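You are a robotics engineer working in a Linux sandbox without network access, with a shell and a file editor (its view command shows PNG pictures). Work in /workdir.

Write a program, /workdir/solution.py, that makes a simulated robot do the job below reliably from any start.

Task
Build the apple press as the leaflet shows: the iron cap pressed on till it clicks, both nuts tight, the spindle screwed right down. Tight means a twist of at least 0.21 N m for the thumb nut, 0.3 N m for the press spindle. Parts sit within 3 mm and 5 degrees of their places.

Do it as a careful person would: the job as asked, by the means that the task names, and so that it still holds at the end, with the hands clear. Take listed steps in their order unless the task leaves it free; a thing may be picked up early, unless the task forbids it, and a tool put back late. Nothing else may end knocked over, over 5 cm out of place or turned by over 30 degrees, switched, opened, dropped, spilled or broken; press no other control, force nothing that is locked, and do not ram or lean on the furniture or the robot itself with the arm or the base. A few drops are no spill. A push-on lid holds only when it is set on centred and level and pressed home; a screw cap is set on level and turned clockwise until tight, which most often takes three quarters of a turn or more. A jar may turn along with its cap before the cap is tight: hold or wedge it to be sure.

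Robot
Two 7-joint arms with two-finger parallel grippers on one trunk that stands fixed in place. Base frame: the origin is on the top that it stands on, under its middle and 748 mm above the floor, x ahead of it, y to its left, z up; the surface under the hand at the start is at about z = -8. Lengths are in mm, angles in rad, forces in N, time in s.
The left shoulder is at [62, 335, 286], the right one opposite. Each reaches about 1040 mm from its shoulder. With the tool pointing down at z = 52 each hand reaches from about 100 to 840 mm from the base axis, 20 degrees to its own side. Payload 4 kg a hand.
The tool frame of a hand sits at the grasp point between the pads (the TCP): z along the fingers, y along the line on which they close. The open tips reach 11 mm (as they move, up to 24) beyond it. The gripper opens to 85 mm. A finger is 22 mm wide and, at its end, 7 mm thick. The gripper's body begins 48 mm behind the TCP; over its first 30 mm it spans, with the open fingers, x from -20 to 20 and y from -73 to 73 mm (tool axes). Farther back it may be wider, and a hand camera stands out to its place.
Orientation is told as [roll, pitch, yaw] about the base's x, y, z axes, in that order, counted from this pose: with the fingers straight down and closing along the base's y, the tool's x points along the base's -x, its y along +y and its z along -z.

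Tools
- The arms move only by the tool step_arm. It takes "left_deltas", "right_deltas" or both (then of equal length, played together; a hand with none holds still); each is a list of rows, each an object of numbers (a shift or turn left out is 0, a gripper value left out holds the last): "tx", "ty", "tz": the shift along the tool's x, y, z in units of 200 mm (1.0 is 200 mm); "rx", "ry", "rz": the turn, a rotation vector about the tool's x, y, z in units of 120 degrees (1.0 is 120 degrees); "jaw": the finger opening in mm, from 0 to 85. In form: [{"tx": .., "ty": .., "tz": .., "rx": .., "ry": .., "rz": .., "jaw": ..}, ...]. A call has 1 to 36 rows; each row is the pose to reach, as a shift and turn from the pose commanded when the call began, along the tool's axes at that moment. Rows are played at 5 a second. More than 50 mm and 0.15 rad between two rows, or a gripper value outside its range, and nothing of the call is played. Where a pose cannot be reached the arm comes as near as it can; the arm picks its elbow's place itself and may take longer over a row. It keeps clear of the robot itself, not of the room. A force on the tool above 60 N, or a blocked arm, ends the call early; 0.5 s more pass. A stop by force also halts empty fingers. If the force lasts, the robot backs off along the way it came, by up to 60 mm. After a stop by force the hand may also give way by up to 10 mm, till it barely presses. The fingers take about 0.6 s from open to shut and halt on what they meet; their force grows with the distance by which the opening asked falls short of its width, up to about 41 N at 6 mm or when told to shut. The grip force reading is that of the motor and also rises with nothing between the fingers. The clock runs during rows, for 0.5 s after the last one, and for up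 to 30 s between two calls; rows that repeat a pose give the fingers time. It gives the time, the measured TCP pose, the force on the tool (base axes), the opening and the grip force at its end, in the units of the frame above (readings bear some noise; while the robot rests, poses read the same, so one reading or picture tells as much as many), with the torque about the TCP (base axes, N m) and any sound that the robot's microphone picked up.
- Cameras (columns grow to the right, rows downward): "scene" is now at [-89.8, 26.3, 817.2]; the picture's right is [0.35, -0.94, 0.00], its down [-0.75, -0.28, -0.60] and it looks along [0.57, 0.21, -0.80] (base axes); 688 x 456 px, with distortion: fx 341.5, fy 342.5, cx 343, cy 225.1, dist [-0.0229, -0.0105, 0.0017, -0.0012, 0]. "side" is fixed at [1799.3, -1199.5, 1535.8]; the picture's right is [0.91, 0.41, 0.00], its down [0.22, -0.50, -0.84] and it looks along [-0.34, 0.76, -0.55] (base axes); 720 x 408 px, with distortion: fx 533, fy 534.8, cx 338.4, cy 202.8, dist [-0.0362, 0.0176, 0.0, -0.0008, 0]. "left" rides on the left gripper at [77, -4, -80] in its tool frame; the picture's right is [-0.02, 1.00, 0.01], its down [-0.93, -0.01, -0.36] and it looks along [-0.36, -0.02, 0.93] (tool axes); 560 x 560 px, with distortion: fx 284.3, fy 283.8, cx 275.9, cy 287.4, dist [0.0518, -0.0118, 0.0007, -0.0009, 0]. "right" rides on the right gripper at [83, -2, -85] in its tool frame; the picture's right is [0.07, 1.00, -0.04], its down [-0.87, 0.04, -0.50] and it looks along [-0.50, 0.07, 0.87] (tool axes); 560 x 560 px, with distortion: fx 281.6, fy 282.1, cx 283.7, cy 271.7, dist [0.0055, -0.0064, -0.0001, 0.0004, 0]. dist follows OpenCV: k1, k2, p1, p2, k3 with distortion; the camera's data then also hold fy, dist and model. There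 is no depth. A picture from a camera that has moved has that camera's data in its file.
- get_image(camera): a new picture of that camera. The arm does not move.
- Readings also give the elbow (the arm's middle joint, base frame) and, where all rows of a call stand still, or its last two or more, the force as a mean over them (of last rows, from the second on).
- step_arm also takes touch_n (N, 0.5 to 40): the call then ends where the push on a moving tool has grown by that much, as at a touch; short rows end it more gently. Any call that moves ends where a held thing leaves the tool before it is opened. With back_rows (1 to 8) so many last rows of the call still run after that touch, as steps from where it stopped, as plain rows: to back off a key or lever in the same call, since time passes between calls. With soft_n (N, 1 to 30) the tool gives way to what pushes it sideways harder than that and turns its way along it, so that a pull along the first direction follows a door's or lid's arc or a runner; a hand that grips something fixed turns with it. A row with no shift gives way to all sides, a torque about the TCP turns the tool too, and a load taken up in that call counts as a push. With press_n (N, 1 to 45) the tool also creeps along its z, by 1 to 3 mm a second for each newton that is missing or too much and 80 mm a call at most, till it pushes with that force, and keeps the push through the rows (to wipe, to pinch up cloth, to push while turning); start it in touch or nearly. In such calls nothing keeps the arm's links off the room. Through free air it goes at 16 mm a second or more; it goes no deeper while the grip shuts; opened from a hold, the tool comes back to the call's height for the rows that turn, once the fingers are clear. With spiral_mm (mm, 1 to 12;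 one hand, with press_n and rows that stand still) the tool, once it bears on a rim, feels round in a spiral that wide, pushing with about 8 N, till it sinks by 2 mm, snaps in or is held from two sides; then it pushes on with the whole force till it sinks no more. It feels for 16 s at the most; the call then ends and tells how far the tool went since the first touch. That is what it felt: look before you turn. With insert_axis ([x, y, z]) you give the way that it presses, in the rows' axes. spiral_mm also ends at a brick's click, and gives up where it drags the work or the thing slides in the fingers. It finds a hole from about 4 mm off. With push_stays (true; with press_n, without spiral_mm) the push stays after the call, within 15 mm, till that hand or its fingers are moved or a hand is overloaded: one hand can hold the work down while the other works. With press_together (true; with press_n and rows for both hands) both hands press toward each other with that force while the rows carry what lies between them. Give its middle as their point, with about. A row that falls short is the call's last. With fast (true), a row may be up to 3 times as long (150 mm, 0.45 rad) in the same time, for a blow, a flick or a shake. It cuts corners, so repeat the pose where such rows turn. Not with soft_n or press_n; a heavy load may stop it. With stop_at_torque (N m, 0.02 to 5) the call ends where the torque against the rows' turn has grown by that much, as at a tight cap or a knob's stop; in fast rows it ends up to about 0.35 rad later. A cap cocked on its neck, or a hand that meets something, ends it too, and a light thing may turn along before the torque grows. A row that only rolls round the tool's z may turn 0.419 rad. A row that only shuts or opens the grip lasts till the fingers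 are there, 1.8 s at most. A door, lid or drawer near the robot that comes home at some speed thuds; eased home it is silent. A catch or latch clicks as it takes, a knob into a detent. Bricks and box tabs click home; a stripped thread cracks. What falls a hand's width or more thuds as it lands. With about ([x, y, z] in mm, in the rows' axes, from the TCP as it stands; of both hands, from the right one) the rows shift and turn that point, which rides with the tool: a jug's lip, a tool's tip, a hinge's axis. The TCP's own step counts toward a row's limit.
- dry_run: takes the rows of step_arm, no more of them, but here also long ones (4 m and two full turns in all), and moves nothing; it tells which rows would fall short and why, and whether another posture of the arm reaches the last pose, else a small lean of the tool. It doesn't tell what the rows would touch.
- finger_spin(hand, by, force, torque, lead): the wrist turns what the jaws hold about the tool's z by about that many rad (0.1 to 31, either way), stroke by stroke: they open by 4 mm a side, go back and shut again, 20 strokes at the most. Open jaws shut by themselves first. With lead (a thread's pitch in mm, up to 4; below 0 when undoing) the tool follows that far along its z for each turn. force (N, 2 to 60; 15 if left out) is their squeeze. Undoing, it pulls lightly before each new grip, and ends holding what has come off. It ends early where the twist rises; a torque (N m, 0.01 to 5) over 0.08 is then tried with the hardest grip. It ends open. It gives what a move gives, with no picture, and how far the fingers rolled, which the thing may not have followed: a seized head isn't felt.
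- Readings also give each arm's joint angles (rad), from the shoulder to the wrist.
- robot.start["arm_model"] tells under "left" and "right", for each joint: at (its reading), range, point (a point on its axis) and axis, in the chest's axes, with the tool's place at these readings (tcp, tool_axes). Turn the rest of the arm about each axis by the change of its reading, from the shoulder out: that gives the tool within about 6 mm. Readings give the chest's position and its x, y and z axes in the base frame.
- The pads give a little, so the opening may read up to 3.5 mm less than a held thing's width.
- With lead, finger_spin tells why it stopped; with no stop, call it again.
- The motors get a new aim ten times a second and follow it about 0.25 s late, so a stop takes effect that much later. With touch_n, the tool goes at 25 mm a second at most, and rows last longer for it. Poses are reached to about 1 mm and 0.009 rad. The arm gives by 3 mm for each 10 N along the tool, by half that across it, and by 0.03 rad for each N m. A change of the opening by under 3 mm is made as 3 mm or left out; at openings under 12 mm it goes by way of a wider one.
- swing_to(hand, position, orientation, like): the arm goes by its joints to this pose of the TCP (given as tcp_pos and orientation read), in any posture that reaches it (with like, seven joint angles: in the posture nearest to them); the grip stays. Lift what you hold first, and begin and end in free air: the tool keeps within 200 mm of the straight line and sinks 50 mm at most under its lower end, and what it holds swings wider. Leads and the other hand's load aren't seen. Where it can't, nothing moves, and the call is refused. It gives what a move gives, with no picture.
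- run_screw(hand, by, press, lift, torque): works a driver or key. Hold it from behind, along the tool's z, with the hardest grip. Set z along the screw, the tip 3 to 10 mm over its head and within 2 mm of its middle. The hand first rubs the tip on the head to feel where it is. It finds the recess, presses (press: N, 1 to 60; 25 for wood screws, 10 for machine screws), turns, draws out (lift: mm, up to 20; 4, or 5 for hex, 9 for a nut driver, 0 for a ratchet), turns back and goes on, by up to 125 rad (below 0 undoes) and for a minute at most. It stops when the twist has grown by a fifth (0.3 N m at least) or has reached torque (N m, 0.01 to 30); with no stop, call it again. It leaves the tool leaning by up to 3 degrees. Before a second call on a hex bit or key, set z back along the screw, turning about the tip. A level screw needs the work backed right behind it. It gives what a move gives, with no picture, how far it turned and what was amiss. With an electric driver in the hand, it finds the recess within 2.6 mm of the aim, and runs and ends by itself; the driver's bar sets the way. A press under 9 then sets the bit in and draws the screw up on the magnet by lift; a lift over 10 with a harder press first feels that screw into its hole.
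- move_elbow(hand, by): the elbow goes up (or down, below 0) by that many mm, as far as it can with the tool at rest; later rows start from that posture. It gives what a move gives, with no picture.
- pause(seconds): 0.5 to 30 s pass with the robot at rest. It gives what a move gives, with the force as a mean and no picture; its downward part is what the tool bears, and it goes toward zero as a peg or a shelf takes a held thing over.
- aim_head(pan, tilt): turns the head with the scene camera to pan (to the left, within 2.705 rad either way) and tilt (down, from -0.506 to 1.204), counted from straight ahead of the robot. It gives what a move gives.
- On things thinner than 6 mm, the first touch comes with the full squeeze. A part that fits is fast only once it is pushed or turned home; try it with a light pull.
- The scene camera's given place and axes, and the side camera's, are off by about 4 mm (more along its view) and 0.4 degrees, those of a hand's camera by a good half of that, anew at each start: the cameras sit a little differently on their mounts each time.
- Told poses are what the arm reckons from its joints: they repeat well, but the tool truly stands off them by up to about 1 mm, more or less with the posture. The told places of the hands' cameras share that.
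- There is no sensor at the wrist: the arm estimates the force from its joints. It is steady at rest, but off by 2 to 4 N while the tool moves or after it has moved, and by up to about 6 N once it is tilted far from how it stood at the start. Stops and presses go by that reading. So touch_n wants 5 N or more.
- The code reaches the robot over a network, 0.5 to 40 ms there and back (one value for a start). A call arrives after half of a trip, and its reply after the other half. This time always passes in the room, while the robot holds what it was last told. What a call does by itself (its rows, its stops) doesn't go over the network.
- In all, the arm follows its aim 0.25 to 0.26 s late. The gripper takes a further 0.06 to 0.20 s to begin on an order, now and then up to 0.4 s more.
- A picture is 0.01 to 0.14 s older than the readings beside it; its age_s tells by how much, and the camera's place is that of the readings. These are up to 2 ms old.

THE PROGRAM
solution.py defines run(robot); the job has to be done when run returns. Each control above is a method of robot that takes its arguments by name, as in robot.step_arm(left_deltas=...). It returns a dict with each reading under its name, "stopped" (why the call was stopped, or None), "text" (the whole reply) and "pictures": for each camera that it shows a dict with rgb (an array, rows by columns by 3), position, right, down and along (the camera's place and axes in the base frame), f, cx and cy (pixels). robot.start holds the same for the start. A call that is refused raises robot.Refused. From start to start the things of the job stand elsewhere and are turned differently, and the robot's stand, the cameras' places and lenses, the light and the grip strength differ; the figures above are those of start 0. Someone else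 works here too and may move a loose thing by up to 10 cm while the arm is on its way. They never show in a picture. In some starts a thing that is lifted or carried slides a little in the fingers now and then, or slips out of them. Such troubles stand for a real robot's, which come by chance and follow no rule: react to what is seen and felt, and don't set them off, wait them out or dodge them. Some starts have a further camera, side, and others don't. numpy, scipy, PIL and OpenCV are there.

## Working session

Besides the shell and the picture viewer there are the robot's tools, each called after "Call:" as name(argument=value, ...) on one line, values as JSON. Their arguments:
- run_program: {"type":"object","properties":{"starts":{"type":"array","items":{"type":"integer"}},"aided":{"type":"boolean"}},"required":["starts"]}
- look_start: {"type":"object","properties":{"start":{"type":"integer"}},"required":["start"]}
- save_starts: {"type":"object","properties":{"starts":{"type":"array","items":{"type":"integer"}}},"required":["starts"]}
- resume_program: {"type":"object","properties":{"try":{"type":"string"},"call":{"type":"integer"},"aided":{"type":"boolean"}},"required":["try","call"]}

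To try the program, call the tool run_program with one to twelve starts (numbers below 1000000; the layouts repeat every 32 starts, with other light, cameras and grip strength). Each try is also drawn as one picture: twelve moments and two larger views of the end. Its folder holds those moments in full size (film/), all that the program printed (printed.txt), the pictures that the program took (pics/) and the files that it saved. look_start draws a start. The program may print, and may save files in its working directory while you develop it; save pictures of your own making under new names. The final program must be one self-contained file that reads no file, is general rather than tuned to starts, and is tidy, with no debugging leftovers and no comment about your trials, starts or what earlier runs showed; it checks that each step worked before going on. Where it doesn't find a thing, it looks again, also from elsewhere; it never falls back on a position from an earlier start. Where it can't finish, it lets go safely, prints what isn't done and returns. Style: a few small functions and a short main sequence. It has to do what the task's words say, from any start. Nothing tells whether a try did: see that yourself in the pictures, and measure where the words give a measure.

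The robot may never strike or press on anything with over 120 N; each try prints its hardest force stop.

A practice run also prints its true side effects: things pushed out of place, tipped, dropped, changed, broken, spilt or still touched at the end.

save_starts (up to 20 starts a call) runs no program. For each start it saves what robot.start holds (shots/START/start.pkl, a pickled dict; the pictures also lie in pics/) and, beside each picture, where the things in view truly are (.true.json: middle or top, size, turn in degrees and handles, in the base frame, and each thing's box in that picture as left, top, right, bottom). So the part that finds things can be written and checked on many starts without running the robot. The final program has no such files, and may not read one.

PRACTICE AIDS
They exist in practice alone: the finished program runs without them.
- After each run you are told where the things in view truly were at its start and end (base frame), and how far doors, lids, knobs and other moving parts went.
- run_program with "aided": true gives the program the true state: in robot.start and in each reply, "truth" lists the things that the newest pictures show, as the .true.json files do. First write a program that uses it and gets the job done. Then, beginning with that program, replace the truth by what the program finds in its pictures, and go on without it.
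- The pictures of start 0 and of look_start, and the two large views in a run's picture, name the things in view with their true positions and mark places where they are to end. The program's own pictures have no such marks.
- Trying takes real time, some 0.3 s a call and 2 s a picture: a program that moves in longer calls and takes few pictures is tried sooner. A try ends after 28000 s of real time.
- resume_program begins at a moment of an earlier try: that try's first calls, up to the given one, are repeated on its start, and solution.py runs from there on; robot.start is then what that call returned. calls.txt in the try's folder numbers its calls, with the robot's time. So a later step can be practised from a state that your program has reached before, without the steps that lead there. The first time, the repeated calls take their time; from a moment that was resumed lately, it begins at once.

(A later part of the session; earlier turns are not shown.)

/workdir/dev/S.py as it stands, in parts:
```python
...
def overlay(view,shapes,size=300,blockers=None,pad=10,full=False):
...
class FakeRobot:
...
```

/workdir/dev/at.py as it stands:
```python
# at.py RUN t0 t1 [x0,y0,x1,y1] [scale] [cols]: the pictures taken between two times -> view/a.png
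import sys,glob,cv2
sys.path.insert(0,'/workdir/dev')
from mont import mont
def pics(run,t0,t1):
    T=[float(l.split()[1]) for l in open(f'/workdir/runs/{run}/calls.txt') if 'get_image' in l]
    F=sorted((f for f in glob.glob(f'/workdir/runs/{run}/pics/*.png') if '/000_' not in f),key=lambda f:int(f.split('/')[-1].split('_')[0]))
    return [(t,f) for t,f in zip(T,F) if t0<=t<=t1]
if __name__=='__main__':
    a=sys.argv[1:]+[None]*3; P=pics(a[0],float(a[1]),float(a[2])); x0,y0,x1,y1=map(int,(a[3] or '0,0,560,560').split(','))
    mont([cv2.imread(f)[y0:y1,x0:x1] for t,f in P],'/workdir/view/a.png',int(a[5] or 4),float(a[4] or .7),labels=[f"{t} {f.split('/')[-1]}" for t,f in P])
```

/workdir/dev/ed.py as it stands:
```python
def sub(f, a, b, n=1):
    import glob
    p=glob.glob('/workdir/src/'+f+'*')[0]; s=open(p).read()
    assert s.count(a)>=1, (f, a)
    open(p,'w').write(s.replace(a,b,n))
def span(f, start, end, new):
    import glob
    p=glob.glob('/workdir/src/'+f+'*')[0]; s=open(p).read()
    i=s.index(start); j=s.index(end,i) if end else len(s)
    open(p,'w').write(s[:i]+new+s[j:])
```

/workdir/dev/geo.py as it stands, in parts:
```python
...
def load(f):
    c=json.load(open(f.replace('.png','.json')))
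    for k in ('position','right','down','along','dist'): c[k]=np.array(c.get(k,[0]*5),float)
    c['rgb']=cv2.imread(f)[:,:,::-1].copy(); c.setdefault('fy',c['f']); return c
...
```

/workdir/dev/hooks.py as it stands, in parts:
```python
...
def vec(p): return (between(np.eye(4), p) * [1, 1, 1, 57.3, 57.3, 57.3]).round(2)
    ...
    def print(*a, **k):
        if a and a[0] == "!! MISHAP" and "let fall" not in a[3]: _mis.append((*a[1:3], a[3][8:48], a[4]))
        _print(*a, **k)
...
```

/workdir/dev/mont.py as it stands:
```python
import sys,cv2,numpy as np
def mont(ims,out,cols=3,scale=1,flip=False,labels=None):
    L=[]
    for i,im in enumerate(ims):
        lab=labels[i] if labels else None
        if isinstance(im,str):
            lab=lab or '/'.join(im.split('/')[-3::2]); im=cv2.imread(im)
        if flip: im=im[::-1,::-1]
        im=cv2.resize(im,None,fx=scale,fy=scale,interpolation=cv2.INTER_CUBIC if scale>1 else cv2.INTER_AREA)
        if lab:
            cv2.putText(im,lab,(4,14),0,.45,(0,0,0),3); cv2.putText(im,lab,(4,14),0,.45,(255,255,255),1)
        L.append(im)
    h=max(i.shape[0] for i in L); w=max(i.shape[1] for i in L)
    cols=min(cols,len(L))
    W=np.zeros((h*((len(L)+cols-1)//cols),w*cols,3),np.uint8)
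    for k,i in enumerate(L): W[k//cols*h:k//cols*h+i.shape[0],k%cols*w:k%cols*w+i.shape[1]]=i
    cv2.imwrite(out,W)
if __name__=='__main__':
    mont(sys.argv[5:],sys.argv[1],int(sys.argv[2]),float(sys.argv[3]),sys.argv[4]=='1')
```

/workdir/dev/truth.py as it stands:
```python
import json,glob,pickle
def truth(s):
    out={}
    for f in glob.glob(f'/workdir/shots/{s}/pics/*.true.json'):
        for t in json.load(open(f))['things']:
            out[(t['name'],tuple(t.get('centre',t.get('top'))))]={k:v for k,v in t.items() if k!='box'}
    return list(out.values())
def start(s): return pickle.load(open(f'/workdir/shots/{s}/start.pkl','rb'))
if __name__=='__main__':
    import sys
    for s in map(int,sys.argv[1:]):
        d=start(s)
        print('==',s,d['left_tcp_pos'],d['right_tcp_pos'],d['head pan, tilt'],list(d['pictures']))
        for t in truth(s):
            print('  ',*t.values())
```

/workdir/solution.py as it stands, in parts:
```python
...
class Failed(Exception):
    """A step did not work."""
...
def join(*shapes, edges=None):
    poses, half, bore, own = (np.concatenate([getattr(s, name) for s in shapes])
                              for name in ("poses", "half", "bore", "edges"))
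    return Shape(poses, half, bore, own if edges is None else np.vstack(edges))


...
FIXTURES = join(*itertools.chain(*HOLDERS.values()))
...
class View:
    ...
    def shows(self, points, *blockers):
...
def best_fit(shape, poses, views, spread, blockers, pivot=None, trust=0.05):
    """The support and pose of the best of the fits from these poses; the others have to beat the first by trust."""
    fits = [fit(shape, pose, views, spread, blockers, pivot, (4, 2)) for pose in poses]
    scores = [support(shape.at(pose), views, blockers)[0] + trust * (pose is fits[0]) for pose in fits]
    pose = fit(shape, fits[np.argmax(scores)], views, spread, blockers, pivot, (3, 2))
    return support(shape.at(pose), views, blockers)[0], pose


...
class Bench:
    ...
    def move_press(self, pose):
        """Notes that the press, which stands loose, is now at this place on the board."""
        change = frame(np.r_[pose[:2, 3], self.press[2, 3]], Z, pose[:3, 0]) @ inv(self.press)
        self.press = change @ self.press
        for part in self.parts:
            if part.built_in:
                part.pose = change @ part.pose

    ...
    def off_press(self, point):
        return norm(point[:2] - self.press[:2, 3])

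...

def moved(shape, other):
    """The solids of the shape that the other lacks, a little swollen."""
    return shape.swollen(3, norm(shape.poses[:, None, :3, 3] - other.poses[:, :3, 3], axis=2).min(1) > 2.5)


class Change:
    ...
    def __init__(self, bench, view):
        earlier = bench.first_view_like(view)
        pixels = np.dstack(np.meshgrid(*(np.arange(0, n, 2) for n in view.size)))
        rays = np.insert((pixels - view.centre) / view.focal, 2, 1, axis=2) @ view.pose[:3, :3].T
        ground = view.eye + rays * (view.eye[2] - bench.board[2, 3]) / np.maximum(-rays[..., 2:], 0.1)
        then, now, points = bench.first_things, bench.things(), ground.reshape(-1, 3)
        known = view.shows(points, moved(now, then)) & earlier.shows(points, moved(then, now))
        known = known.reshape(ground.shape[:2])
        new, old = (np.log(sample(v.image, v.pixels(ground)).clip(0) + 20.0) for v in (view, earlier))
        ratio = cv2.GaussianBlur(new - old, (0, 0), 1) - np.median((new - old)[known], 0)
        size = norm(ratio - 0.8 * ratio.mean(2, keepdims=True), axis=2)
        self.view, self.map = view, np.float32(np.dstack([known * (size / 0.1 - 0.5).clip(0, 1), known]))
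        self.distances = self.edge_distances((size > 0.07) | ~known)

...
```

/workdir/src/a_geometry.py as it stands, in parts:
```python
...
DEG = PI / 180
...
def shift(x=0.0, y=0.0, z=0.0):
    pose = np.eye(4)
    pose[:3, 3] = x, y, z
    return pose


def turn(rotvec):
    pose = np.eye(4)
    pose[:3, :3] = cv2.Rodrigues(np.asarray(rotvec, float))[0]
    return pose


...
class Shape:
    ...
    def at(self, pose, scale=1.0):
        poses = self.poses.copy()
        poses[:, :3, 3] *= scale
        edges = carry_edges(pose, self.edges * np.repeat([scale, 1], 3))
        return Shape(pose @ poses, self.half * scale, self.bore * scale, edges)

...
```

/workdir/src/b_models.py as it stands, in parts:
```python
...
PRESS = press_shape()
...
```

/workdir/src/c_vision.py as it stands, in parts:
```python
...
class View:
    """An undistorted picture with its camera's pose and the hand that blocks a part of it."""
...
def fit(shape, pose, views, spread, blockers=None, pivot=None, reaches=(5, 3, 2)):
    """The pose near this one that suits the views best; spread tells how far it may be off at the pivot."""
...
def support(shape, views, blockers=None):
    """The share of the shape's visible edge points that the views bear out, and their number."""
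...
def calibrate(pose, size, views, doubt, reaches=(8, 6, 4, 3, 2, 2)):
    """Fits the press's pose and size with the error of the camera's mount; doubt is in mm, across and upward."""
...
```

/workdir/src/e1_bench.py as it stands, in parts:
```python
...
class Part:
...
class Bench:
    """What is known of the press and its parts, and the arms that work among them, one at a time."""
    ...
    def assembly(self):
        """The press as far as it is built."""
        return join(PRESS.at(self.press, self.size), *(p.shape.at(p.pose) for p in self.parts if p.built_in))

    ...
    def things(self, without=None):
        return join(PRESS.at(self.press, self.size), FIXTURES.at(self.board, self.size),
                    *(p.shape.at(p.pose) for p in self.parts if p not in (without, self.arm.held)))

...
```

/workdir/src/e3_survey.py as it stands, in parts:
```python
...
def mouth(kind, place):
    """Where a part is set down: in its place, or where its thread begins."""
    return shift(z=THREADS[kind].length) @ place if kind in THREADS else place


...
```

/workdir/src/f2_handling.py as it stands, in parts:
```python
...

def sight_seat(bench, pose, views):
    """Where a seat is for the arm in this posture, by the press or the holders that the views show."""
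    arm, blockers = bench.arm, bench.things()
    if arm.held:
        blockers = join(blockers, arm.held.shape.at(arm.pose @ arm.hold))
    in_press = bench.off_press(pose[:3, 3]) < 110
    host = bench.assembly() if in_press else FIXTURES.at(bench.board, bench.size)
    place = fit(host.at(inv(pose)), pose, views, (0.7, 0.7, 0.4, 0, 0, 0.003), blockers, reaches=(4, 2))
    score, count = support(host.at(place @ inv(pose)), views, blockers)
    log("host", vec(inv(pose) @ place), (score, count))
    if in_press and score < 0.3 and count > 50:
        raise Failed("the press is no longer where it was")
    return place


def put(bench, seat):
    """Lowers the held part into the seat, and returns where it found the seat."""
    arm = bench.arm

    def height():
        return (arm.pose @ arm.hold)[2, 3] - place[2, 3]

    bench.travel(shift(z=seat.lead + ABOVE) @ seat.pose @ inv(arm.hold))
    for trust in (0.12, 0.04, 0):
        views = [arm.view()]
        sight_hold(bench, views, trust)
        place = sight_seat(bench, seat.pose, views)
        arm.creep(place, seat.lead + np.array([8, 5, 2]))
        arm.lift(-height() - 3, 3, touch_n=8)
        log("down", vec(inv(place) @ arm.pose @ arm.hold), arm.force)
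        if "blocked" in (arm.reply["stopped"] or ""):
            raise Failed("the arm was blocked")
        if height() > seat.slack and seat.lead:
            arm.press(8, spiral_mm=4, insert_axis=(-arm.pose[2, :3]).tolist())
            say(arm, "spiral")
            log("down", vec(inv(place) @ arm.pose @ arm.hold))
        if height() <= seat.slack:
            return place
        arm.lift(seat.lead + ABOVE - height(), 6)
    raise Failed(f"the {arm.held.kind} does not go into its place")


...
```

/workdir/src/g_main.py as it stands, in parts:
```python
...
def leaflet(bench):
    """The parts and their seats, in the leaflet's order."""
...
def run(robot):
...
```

```bash
cd /workdir/dev; cat > rebuild.py <<'EOF'
# a bench rebuilt from the pictures of a tidy run
from S import *
def rawpic(run,n):
    f=glob.glob(f'/workdir/runs/{run}/pics/{int(n):03d}_*.png')[0]
    d=json.load(open(f[:-3]+'json')); d['rgb']=np.array(Image.open(f).convert('RGB')); return d,'right' in f
def rebuilt(run,guess,yaw):
    N=sorted(int(f.split('/')[-1].split('_')[0]) for f in glob.glob(f'/workdir/runs/{run}/pics/*.png')); N=[n for n in N if n]
    V=[View(rawpic(run,n)[0]) for n in N[:7]]
    p,s,e=calibrate(shift(*guess)@turn(Z*yaw*DEG),.97,V,(20,10)); p,s,e2=calibrate(p,s,V,(20,10))
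    W=[View(rawpic(run,n)[0]) for n in N[7:12]]; _,_,er=calibrate(p,s,W,(.2,.1))
    b=Bench(FakeRobot(int(run.split('start')[1]))); b.press=b.board=p; b.size=s; b.errors=[e@e2,er]
    print('press',vec(p),s,support(PRESS.at(p,s),V),vec(e@e2)); return b
def view(b,run,n):
    d,r=rawpic(run,n); return View(d,b.errors[r])
def fill(b,upto):
    for k,seat in leaflet(b)[:upto]:
        q=Part(k,seat.pose,b.size); q.built_in=True; b.parts.append(q)
EOF
cat > t55.py <<'EOF'
from rebuild import *
from at import pics
R='033_start134'; b=rebuilt(R,(522,85,6),1); fill(b,18)
ims=[]
for t in (1459.5,1481.8,1642.4,1663.3,1805.7,1827.8,1847.5,1999.2,2020.2,2153.6):
    n=int(pics(R,t-.05,t+.05)[0][1].split('/')[-1].split('_')[0]); v=view(b,R,n)
    pose=mouth('spindle',leaflet(b)[18][1].pose); host=b.assembly(); bl=b.things()
    place=fit(host.at(inv(pose)),pose,[v],(0.7,0.7,0.4,0,0,0.003),bl,reaches=(4,2))
    free=fit(host.at(inv(pose)),pose,[v],(3,3,3,.01,.01,0.01),bl,reaches=(8,6,4,2))
    print(n,support(host,[v],bl),vec(inv(pose)@place),support(host.at(place@inv(pose)),[v],bl),vec(inv(pose)@free),support(host.at(free@inv(pose)),[v],bl))
    if len(ims)<3: ims+=[overlay(v,[host],520,bl),overlay(v,[host.at(place@inv(pose))],520,bl),overlay(v,[host.at(free@inv(pose))],520,bl)]
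mont(ims,'/workdir/view/a.png',3)
EOF
python3 t55.py | sed 's/np.float[0-9]*//g'
```

```text
press [522.28  86.69   8.64   0.     0.     1.14] 0.9577765702231903 ((0.7619861930219485), 5442) [ 0.7  -1.14  2.55 -0.07  0.26 -0.23]
969 ((0.19450342202414259), 422) [-1.59  0.48 -0.34  0.    0.    0.03] ((0.33048209604918044), 181) [-3.32 -0.25 -1.49  0.44  0.32 -0.29] ((0.6328154704322284), 165)
976 ((0.19210087827245725), 408) [-0.89 -0.01  0.09  0.    0.    0.02] ((0.21231594612914392), 335) [-3.57 -0.4  -1.49  0.45  0.32 -0.31] ((0.6345618811546684), 163)
1055 ((0.20545293303928897), 375) [-1.53  0.51 -0.06  0.    0.    0.03] ((0.33541118412663057), 300) [-3.26 -0.33 -1.44  0.52  0.3  -0.32] ((0.6631933807686536), 143)
1062 ((0.0), 0) [ 0.  0.  0.  0.  0. -0.] ((0.0), 0) [ 0.  0.  0.  0.  0. -0.] ((0.0), 0)
1133 ((0.208015330900296), 376) [-1.64  0.61 -0.03  0.    0.    0.16] ((0.3811304018469754), 301) [-3.18 -0.43 -1.64  0.48  0.3  -0.27] ((0.6716103507260585), 143)
1140 ((0.1841372637070765), 408) [-1.68  0.12 -0.1   0.    0.    0.04] ((0.2985821089230825), 322) [-3.37 -0.19 -1.29  0.4   0.38 -0.29] ((0.6431420343646278), 158)
1147 ((0.0), 0) [ 0.  0.  0.  0.  0. -0.] ((0.0), 0) [ 0.  0.  0.  0.  0. -0.] ((0.0), 0)
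1219 ((0.18822363834506503), 369) [-1.43  0.23 -0.24  0.    0.    0.05] ((0.31326428284051944), 302) [-3.46 -0.16 -1.55  0.52  0.31 -0.35] ((0.6620328760267973), 139)
1227 ((0.0), 0) [ 0.  0.  0.  0.  0. -0.] ((0.0), 0) [ 0.  0.  0.  0.  0. -0.] ((0.0), 0)
1294 ((0.20475496999734052), 371) [-1.39  0.39 -0.13  0.    0.    0.02] ((0.3238007439709468), 303) [-3.35 -0.37 -1.64  0.52  0.31 -0.33] ((0.6558733898114016), 142)
```

View /workdir/view/a.png

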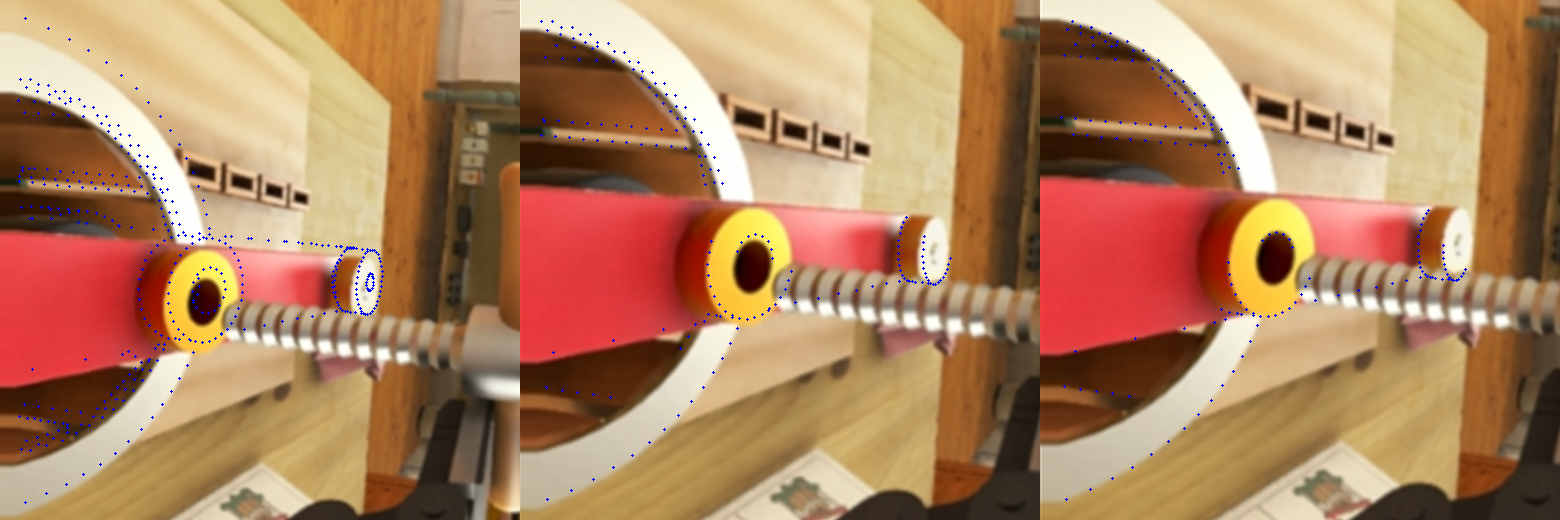

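```bash
cd /workdir/dev; cat > t56.py <<'EOF'
import glob,re,collections,numpy as np
np.set_printoptions(suppress=True,precision=2,linewidth=170)
D=collections.defaultdict(list)
for r in sorted(glob.glob('/workdir/runs/03[02]_*')):
    kind=None; n=0
    for l in open(r+'/printed.txt'):
        if l.startswith('=='): w=l.split(); kind=w[1]+('-side' if int(w[4])>50 else ''); n=0
        m=re.search(r'host \[(.*)\] \((\S+), (\d+)\)',l)
        if m and n==0:
            n=1; v=list(map(float,m[1].split())); D[kind].append((*v[:3],float(m[2]),int(m[3]),int(r.split('start')[1])))
for k,v in D.items():
    v=np.array(v); print(k,len(v),'rms',np.sqrt((v[:,:3]**2).mean(0)),'max',abs(v[:,:3]).max(0),'score',np.percentile(v[:,3],[0,10,50]),'n',np.percentile(v[:,4],[0,50]))
print(np.array(D['spindle-side']))
EOF
python3 t56.py; awk '/== spindle/{f=1} f' ../runs/030_start80/printed.txt | head -32 | tr -s ' ' | cut -c1-200
```

```text
sieve 24 rms [0.18 0.2  0.25] max [0.52 0.6  0.4 ] score [0.86 0.87 0.89] n [214.  492.5]
ring 24 rms [0.25 0.24 0.26] max [0.57 0.49 0.72] score [0.78 0.79 0.84] n [253. 440.]
stave 242 rms [0.24 0.24 0.29] max [0.77 0.72 0.96] score [0.56 0.64 0.74] n [413.  822.5]
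hoop 25 rms [0.26 0.21 0.33] max [0.64 0.58 0.59] score [0.56 0.58 0.64] n [580. 709.]
plunger 24 rms [0.29 0.2  0.24] max [0.97 0.44 0.47] score [0.56 0.57 0.62] n [366.  540.5]
cap 24 rms [0.25 0.25 0.24] max [0.9  0.89 0.49] score [0.55 0.57 0.62] n [644. 781.]
beam 23 rms [0.27 0.2  0.26] max [0.54 0.51 0.58] score [0.49 0.51 0.59] n [ 81. 468.]
nut 45 rms [0.32 0.36 0.35] max [0.81 1.1  0.91] score [0.53 0.57 0.62] n [317. 560.]
spindle 6 rms [0.37 0.45 0.32] max [0.85 0.68 0.46] score [0.53 0.53 0.56] n [552.  677.5]
nut-side 2 rms [0.24 0.73 0.51] max [0.34 0.75 0.69] score [0.29 0.32 0.43] n [260. 365.]
spindle-side 18 rms [0.44 0.43 0.38] max [0.76 0.99 0.81] score [0.5  0.52 0.58] n [119. 209.]
[[  0.21   0.45   0.45   0.62 160.    74.  ]
 [ -0.53   0.27  -0.44   0.66 207.    75.  ]
 [  0.11  -0.25   0.3    0.5  302.    76.  ]
 [  0.05   0.57  -0.42   0.51 132.    77.  ]
 [ -0.08   0.03  -0.01   0.59 378.    78.  ]
 [  0.65  -0.21  -0.13   0.59 244.    79.  ]
 [  0.43  -0.07  -0.38   0.56 313.    81.  ]
 [ -0.25  -0.3    0.24   0.52 171.    82.  ]
 [ -0.27   0.19   0.21   0.64 155.    83.  ]
 [ -0.22  -0.53  -0.22   0.56 380.    84.  ]
 [  0.5    0.27  -0.03   0.53 448.    86.  ]
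 [  0.13   0.07   0.48   0.56 130.    87.  ]
 [ -0.76  -0.58   0.33   0.62 211.    88.  ]
 [  0.47   0.06  -0.4    0.55 147.    89.  ]
 [  0.4   -0.99  -0.2    0.57 221.    90.  ]
 [ -0.7    0.87   0.07   0.65 271.    91.  ]
 [ -0.73   0.08   0.81   0.65 166.    92.  ]
 [  0.2    0.31   0.62   0.6  119.    94.  ]]
== spindle left 0 0 0.0 True
 pregrasp [-0.7 -0.98 0.02 -0.58 0.74 -0.15] (0.57, 118)
1449.6 at [ 0.09 -0.02 0.1 -0.01 0.07 0.15] f [0.3 1.2 1.4] t [-0.32 0.31 -0.01] o 37.6 0.1 []
1450.7 shut 20.5 [ 0.39 0.08 0.1 0.18 -0.26 -0.14] f [ 1.2 -1.4 -0.5] t [-0.04 0.31 -0.03] o 20.3 27.8 []
 hold [-0.3 -0. 0.51 0.88 -0.64 -0.73] 0.57
 host [ 0.03 0.17 -0.41 0. 0. -0.12] (0.53, 775)
 down [ 0.04 -0.38 12.37 -0.27 0.13 -0.24] [1.4 2.2 1.9]
1485.1 spiral f [1.1 1.1 8.6] t [-0.27 0.49 0.07] o 20.3 27.5 ['the left tool went since the first touch: [1.0, 3.9, -2.1]']
 down [-3.28 -2.31 10.37 0.07 0.36 -0.13]
 hold [-0.48 -0.05 -2.48 0.91 2.24 -2.22] 0.44
 host [-0.03 0.21 -0.36 0. 0. -0.12] (0.53, 761)
 down [-0.15 0.47 12.61 -0.09 -0.05 -0.25] [-0.5 0.4 0.1]
1507.5 spiral f [-0.3 1. 7.6] t [-0.22 0.15 -0.2 ] o 20.3 27.5 ['the left tool went since the first touch: [0.8, 0.7, -2.2]']
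 down [-1.15 0.86 10.51 0.26 0.16 -0.03]
 hold [ 0.06 0.03 -2.82 -0.51 2.79 -0.61] 0.37
 host [ 0.19 0.05 -0.32 0. 0. -0.12] (0.53, 795)
 down [-0.05 0.03 13.31 -0.07 -0.18 -0.37] [ 0.7 -1.1 1.2]
1530.0 spiral f [-0.6 0.9 7.8] t [-0.03 0.4 0.02] o 20.3 27.8 ['the left tool went since the first touch: [0.5, 2.3, -2.0]']
 down [-2. -1.66 11.31 -0.18 -0.12 -0.24]
!! MISHAP 18 1 Failed('the spindle does not go into its place') 1531.1 []
 hold [-2.93 0.25 -0.67 -1.32 3.64 0.42] 0.38
 host [ 0.15 -0.85 0.05 0. 0. -0.04] (0.67, 99)
 down [-0.06 -0.64 -0.81 0.3 0.04 0.16] [1.8 1.2 5.9]
 in seat? [-0.25 -0.47 21.18 -1.51 -0.71 81.61] 0.16
 [survey3]
 studied [585. 389. 66.] [-0. -0. 1.] 0.67
== spindle left 0 0 0.0 True
 pregrasp [ 0.06 -0.09 -0.04 0.15 -0.65 -0.09] (0.59, 118)
1673.3 at [-0.55 -0.44 -0.05 0.07 -0.14 0. ] f [ 1.2 -0.7 0.9] t [-0.1 0.46 0. ] o 37.6 0.0 []
1674.4 shut 20.5 [ 0.15 -0.34 0.05 -0.11 0.18 -0.05] f [0.6 2.2 0.3] t [-0.53 0.42 -0.02] o 20.3 27.9 []
 hold [-0.03 -0.06 0.38 0.02 -0.53 0.41] 0.58
 host [-0.1 -0.34 -0.25 0. 0. -0.18] (0.53, 580)
```

```bash
cd /workdir; cp -r src src_033; cp solution.py dev/solution_033.py; cd dev; cat > /tmp/e.py <<'EOF'
from ed import *
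span('f2_','def sight_seat','def put(','''def sight_seat(bench, pose, views):
    """Where a seat is for the arm in this posture, by the press or the holders that the views show."""
    arm, in_press, spread = bench.arm, bench.off_press(pose[:3, 3]) < 110, (0.7, 0.7, 0.4, 0, 0, 0.003)
    host = bench.assembly() if in_press else FIXTURES.at(bench.board, bench.size)
    host, blockers = host.at(inv(pose)), apart_from(bench.things(), host)
    if arm.held:
        blockers = join(blockers, arm.held.shape.at(arm.pose @ arm.hold))
    place = fit(host, pose, views, spread, blockers, reaches=(4, 2))
    score, count = support(host.at(place), views, blockers)
    log("host", vec(inv(pose) @ place), (score, count))
    if in_press and score < 0.47 and count > 50:
        poses = [shift(*off) @ pose for off in itertools.product((0, 3, -3), (0, 3, -3), (0, 1.2, -1.2))]
        score, place = best_fit(host, poses, views, spread, blockers)
        log("wider", vec(inv(pose) @ place), round(score, 2))
        if score < 0.36:
            raise Failed("the press is no longer where it was")
    return place


''')
sub('e1b','def moved(shape','def apart_from(shape')
sub('e1b','view.shows(points, moved(now, then)) & earlier.shows(points, moved(then, now))','view.shows(points, apart_from(now, then)) & earlier.shows(points, apart_from(then, now))')
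EOF
PYTHONPATH=. python3 /tmp/e.py; cat ed.py; grep -n "def put" -B4 -A3 ../src/f2_handling.py; grep -n "moved(" ../src/*.py
cat > t55.py <<'EOF'
from rebuild import *
from at import pics
R='033_start134'; b=rebuilt(R,(522,85,6),1); fill(b,18)
ims=[]
for t in (1360.6,1397.0,1505.1,1520.1,1522.3,1527.6,1543.2,1459.5,1481.8,1642.4,1805.7,1827.8,1999.2,2153.6):
    n=int(pics(R,t-.05,t+.05)[0][1].split('/')[-1].split('_')[0]); v=view(b,R,n)
    pose=mouth('spindle',leaflet(b)[18][1].pose); t0=time.time()
    print(n,end=''); place=sight_seat(b,pose,[v])
    if n in (969,976,1055): ims+=[overlay(v,[b.assembly().at(place@inv(pose))],520)]; print(time.time()-t0)
mont(ims,'/workdir/view/a.png',3)
for d in (6,8,10,15,30):
  for n in (969,998,942):
    c=copy.deepcopy(b); c.move_press(shift(d*.8,d*.6)@c.press); print(d,n,end='')
    try: sight_seat(c,mouth('spindle',leaflet(c)[18][1].pose),[view(b,R,n)])
    except Failed as e: print(e)
EOF
python3 t55.py | sed 's/np.float[0-9]*//g' | tr -s ' '
```

```text
def sub(f, a, b, n=1):
    import glob
    p=glob.glob('/workdir/src/'+f+'*')[0]; s=open(p).read()
    assert s.count(a)>=1, (f, a)
    open(p,'w').write(s.replace(a,b,n))
def span(f, start, end, new):
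    import glob
    p=glob.glob('/workdir/src/'+f+'*')[0]; s=open(p).read()
    i=s.index(start); j=s.index(end,i) if end else len(s)
    open(p,'w').write(s[:i]+new+s[j:])
66-            raise Failed("the press is no longer where it was")
67-    return place
68-
69-
70:def put(bench, seat):
71-    """Lowers the held part into the seat, and returns where it found the seat."""
72-    arm = bench.arm
73-
press [522.28 86.69 8.64 0. 0. 1.14] 0.9577765702231903 ((0.7619861930219485), 5442) [ 0.7 -1.14 2.55 -0.07 0.26 -0.23]
901 host [ 0.37 -0.77 -0.21 0. 0. -0.34] (0.6, 912)
942 host [ 0.29 -0.9 0.51 0. 0. -0.23] (0.54, 1095)
991 host [-0.78 -0.37 -0.85 0. 0. -0.09] (0.62, 594)
995 host [ 0.38 -1.02 0.62 0. 0. -0.31] (0.63, 955)
998 host [ 0.73 -0.55 0.68 0. 0. -0.26] (0.61, 1003)
1001 host [ 0.8 -1.13 0.96 0. 0. -0.07] (0.55, 1055)
1007 host [ 0.88 -0.64 -0.26 0. 0. -0.17] (0.65, 732)
969 host [-1.88 0.42 -0.14 0. 0. 0.17] (0.34, 421)
 wider [-3.59 -0.56 -1.9 0. 0. -0.19] 0.61
1.1547470092773438
976 host [-0.88 -0.22 0.03 0. 0. -0. ] (0.23, 420)
 wider [-3.77 -1.18 -2.23 0. 0. -0.2 ] 0.61
1.1537632942199707
1055 host [-1.74 0.64 0.03 0. 0. 0.03] (0.36, 370)
 wider [-3.71 -1.48 -2.57 0. 0. -0.2 ] 0.65
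1.0669336318969727
1133 host [-1.75 0.69 0.04 0. 0. 0.15] (0.39, 370)
 wider [-3.6 -1.4 -2.63 0. 0. -0.2 ] 0.64
1140 host [-1.68 0.16 -0.06 0. 0. 0.15] (0.31, 406)
 wider [-3.74 -1.18 -2.16 0. 0. -0.2 ] 0.6
1219 host [-1.75 0.33 -0.27 0. 0. 0.06] (0.34, 365)
 wider [-3.9 -0.89 -2.38 0. 0. -0.22] 0.64
1294 host [-1.73 0.56 -0.06 0. 0. 0.04] (0.36, 365)
 wider [-3.78 -1.53 -2.72 0. 0. -0.24] 0.64
6 969 host [-0.08 -0.18 0.18 0. 0. -0.02] (0.12, 394)
 wider [-4.15 2.81 1.01 0. 0. -0.17] 0.2
the press is no longer where it was
6 998 host [-2.27 -1.08 -0.43 0. 0. 0.25] (0.29, 1003)
 wider [-4.12 -4.1 0.95 0. 0. -0.32] 0.61
6 942 host [ 0.1 -0.22 -0.01 0. 0. -0.1 ] (0.17, 1082)
 wider [-4.51 -4.55 0.65 0. 0. -0.25] 0.55
8 969 host [ 0.1 0.12 0.15 0. 0. -0. ] (0.12, 385)
 wider [0.12 0.26 0.26 0. 0. 0. ] 0.12
the press is no longer where it was
8 998 host [-1.58 0.19 0.22 0. 0. 0.27] (0.21, 995)
 wider [-5.74 -5.27 0.98 0. 0. -0.31] 0.61
8 942 host [-1.33 -0.5 0.01 0. 0. -0.08] (0.17, 1098)
 wider [-6.15 -5.69 0.63 0. 0. -0.24] 0.54
10 969 host [-0.04 0.12 -0.03 0. 0. 0. ] (0.09, 376)
 wider [ 0.14 0.19 -0.03 0. 0. 0.02] 0.09
the press is no longer where it was
10 998 host [-1.81 0.46 -0.28 0. 0. -0.03] (0.17, 1007)
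 wider [-7.23 -6.08 -0.04 0. 0. -0.07] 0.58
10 942 host [-0.12 -0.35 0.34 0. 0. -0.02] (0.12, 1096)
 wider [-3.03 -4.39 -0.77 0. 0. -0.16] 0.19
the press is no longer where it was
15 969 host [ 0.35 -0.06 -0.15 0. 0. 0.06] (0.13, 369)
 wider [ 0.37 -0.22 -0.27 0. 0. 0.12] 0.14
the press is no longer where it was
15 998 host [0.61 0.11 0.08 0. 0. 0.03] (0.13, 1010)
 wider [0.83 0.06 0.1 0. 0. 0.03] 0.13
the press is no longer where it was
15 942 host [ 0.09 -0.46 0.17 0. 0. -0.14] (0.1, 1078)
 wider [ 0.02 -0.71 0.38 0. 0. -0.24] 0.1
the press is no longer where it was
30 969 host [ 0.16 -0.5 0.3 0. 0. -0.01] (0.14, 330)
 wider [ 0.21 -0.5 0.41 0. 0. -0.02] 0.13
the press is no longer where it was
30 998 host [ 0.39 0.21 -0.07 0. 0. 0.08] (0.08, 1011)
 wider [ 0.49 0.26 -0.15 0. 0. 0.12] 0.08
the press is no longer where it was
30 942 host [0.33 1. 0.3 0. 0. 0.12] (0.11, 999)
 wider [0.49 1.49 0.6 0. 0. 0.19] 0.12
the press is no longer where it was
```

View /workdir/view/a.png

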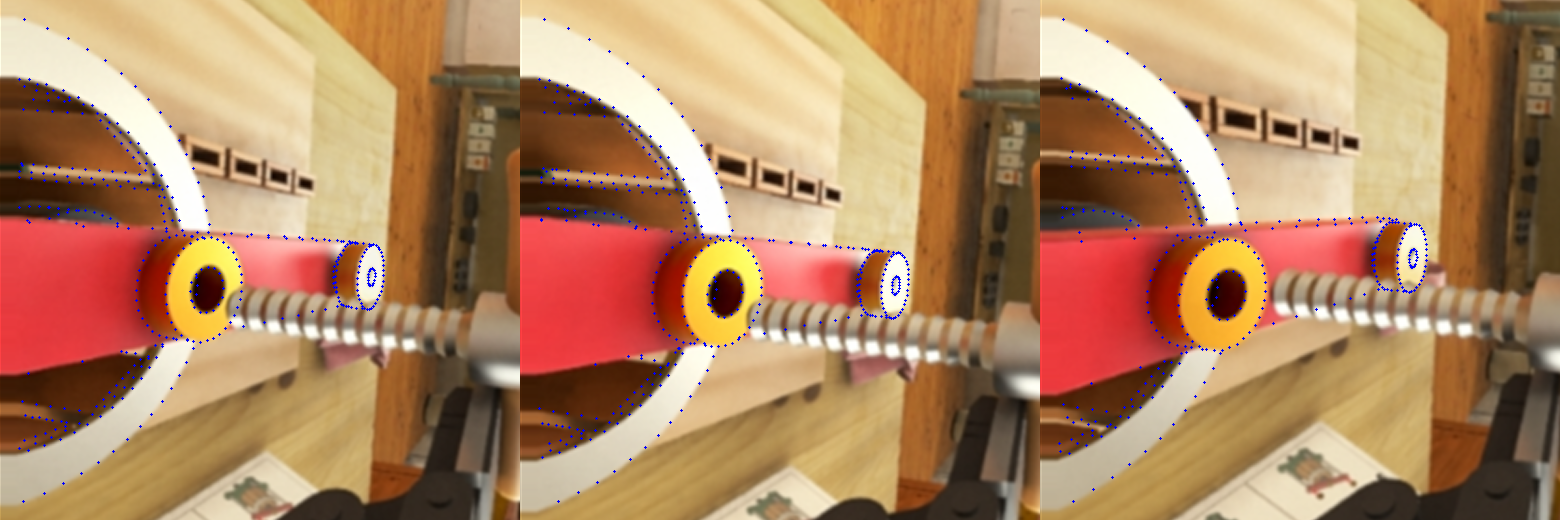

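```bash
cd /workdir/dev; python3 - <<'EOF'
from at import *
for s,t0 in ((127,1150),(133,560),(123,540),(125,600)):
    print(s,' '.join(f"{t:.0f}:{f.split('/')[-1].split('_')[0]}{'r' if 'right' in f else ''}" for t,f in pics(f'033_start{s}',t0,3000)))
EOF
```

```text
127 1186:820 1194:822 1197:824 1204:827 1207:830 1218:836 1240:843 1263:850 1295:860 1313:885 1313:886 1320:892 1335:896 1337:899 1341:902 1355:908 1366:912 1371:915 1374:918 1380:921 1383:924 1389:928 1431:934 1435:937 1444:941 1460:944 1481:956 1500:969 1518:995 1518:996 1533:1004 1549:1014 1563:1021 1577:1028 1594:1039 1608:1046 1625:1056 1648:1079 1666:1100
133 561:319 572:325 589:339 607:343r 617:349r 628:356r 641:365r 643:367r 649:370r 654:375r 658:378r 662:382r 669:386r 673:390r 683:395r 689:399r 692:402r 697:407r 700:410r 709:416r 749:421r 764:428r 772:435r 782:437r 794:444r 802:452r 820:477r 820:478r 843:489r 864:496r 886:504r 909:514r 930:525r 952:535r 976:549r 1029:612r 1164:788r 1255:903r 1364:1044r 1379:1048r 1388:1054r 1400:1063r 1418:1089r 1418:1090r 1436:1097r 1455:1104r 1474:1111r 1495:1121r 1516:1129r 1536:1136r 1580:1184r 1642:1257r 1730:1366r 1750:1385r 1753:1387r 1758:1390r 1764:1392r 1806:1398r 1821:1402r 1824:1406r 1828:1409r 1841:1414r 1853:1418r 1858:1422r 1861:1425r 1868:1429r 1871:1432r 1878:1436r 1916:1439r 1920:1442r 1930:1446r 1943:1451r 1967:1463r 1990:1476r 2007:1501r 2008:1502r 2028:1512r 2044:1523r 2060:1533r 2075:1540r 2091:1550r 2113:1570r 2133:1590r
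123 547:311 554:313 565:320 585:335 596:339r 604:344r 609:347r 611:350r 617:353r 619:356r 624:359r 629:364r 632:367r 635:370r 649:378 656:382 697:388 702:391 707:394 745:400 750:404 753:407 759:410 762:413 769:416 773:419 776:422 780:426 784:430 791:434 838:440 866:452 869:455 873:458 879:462 881:465 891:469 898:473 900:476 904:479 907:482 913:486 952:490 968:498 976:505 989:507 1003:514 1012:522 1030:547 1030:548 1052:558 1074:569 1095:579 1117:588 1137:595 1185:649 1226:696 1233:698 1246:706 1258:714 1276:739 1276:740 1298:750 1318:758 1339:767 1358:774 1385:795 1444:862 1491:917 1499:919 1502:921 1508:923 1516:925 1532:937 1548:949 1566:974 1566:975 1586:984 1600:991 1616:1002 1630:1009 1646:1019 1661:1027 1678:1037 1717:1083
125 615:342r 627:349r 635:356r 654:363 672:372 678:375 684:380 690:383 699:386 707:390 709:393 712:396 716:399 720:403 725:407 782:415r 799:423r 808:432r 825:457r 825:458r 846:469r 865:476r 887:486r 906:495r 928:505r 950:516r 968:523r 992:536r 1067:632r 1078:634r 1089:641r 1103:649r 1120:675r 1120:676r 1140:685r 1160:692r 1179:700r 1200:709r 1219:716r 1241:727r 1260:734r 1285:752r 1344:824r 1352:826r 1355:828r 1364:832r 1371:834r 1382:840r 1393:848r 1410:873r 1410:874r 1424:884r 1439:893r 1453:900r 1468:908r 1482:915r 1497:925r 1514:936r 1527:943r 1543:954r 1567:980r
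```

```bash
cd /workdir/dev; python3 - <<'EOF'
from at import *
L=[(127,836),(127,843),(127,850),(127,860),(127,886),(127,899),(133,356),(133,365),(133,367),(133,1387),(133,1439),(133,1451),(123,339),(123,400),(123,452),(123,490),(125,363),(125,372),(125,396),(125,415)]
F=[glob.glob(f'/workdir/runs/033_start{s}/pics/{n}_*.png')[0] for s,n in L]
mont([cv2.imread(f) for f in F],'/workdir/view/a.png',5,.62,labels=[str(l) for l in L])
EOF
```

```text
(no output)
```

View /workdir/view/a.png

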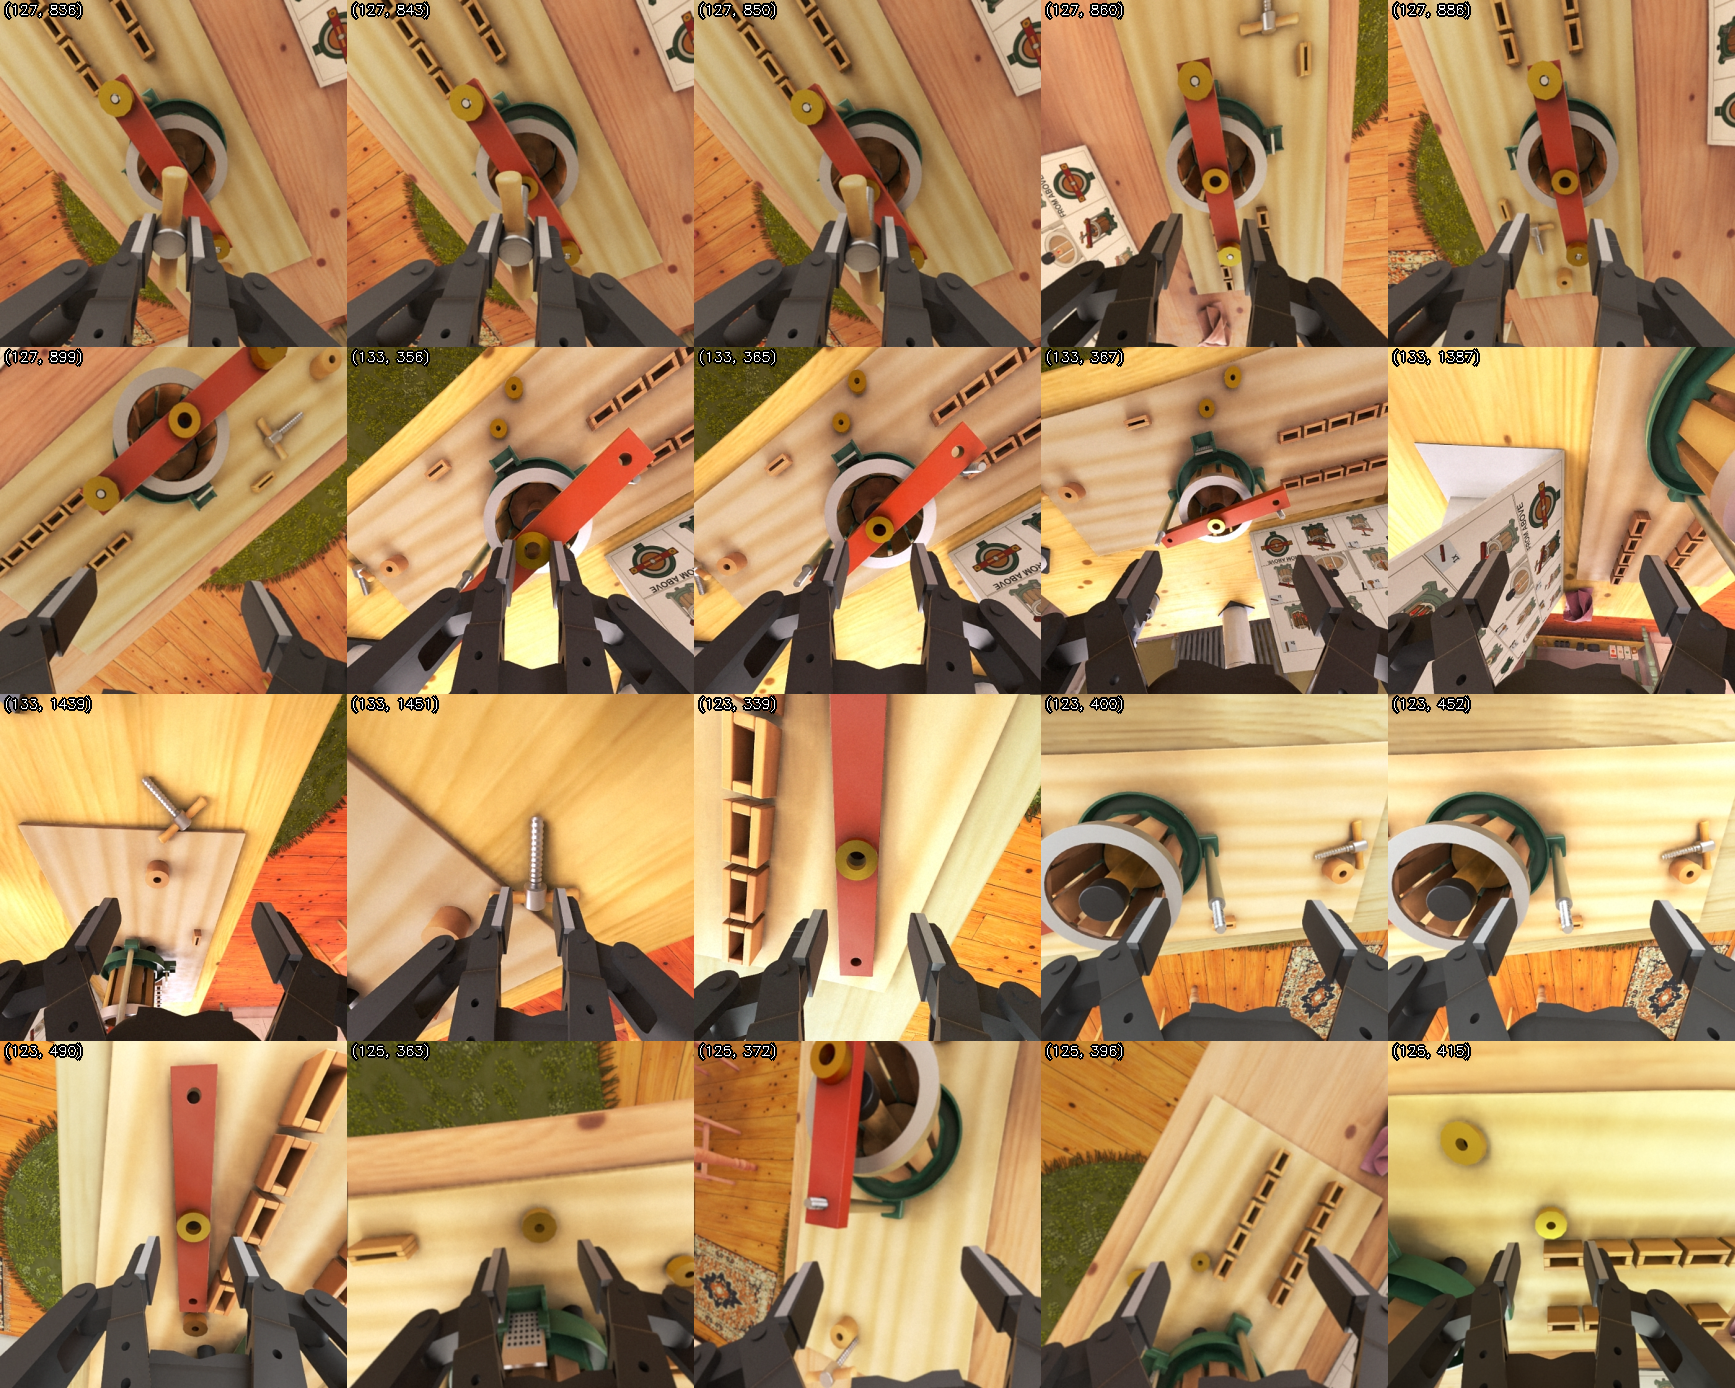

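Call:
save_starts(starts=[127,133,80,134])

```text
shots/127: start.pkl, pics/000_scene.true.json, pics/000_right.true.json, pics/000_left.true.json, pics/000_side.true.json
shots/133: start.pkl, pics/000_scene.true.json, pics/000_right.true.json, pics/000_left.true.json, pics/000_side.true.json
shots/80: start.pkl, pics/000_scene.true.json, pics/000_right.true.json, pics/000_left.true.json, pics/000_side.true.json
shots/134: start.pkl, pics/000_scene.true.json, pics/000_right.true.json, pics/000_left.true.json, pics/000_side.true.json
```

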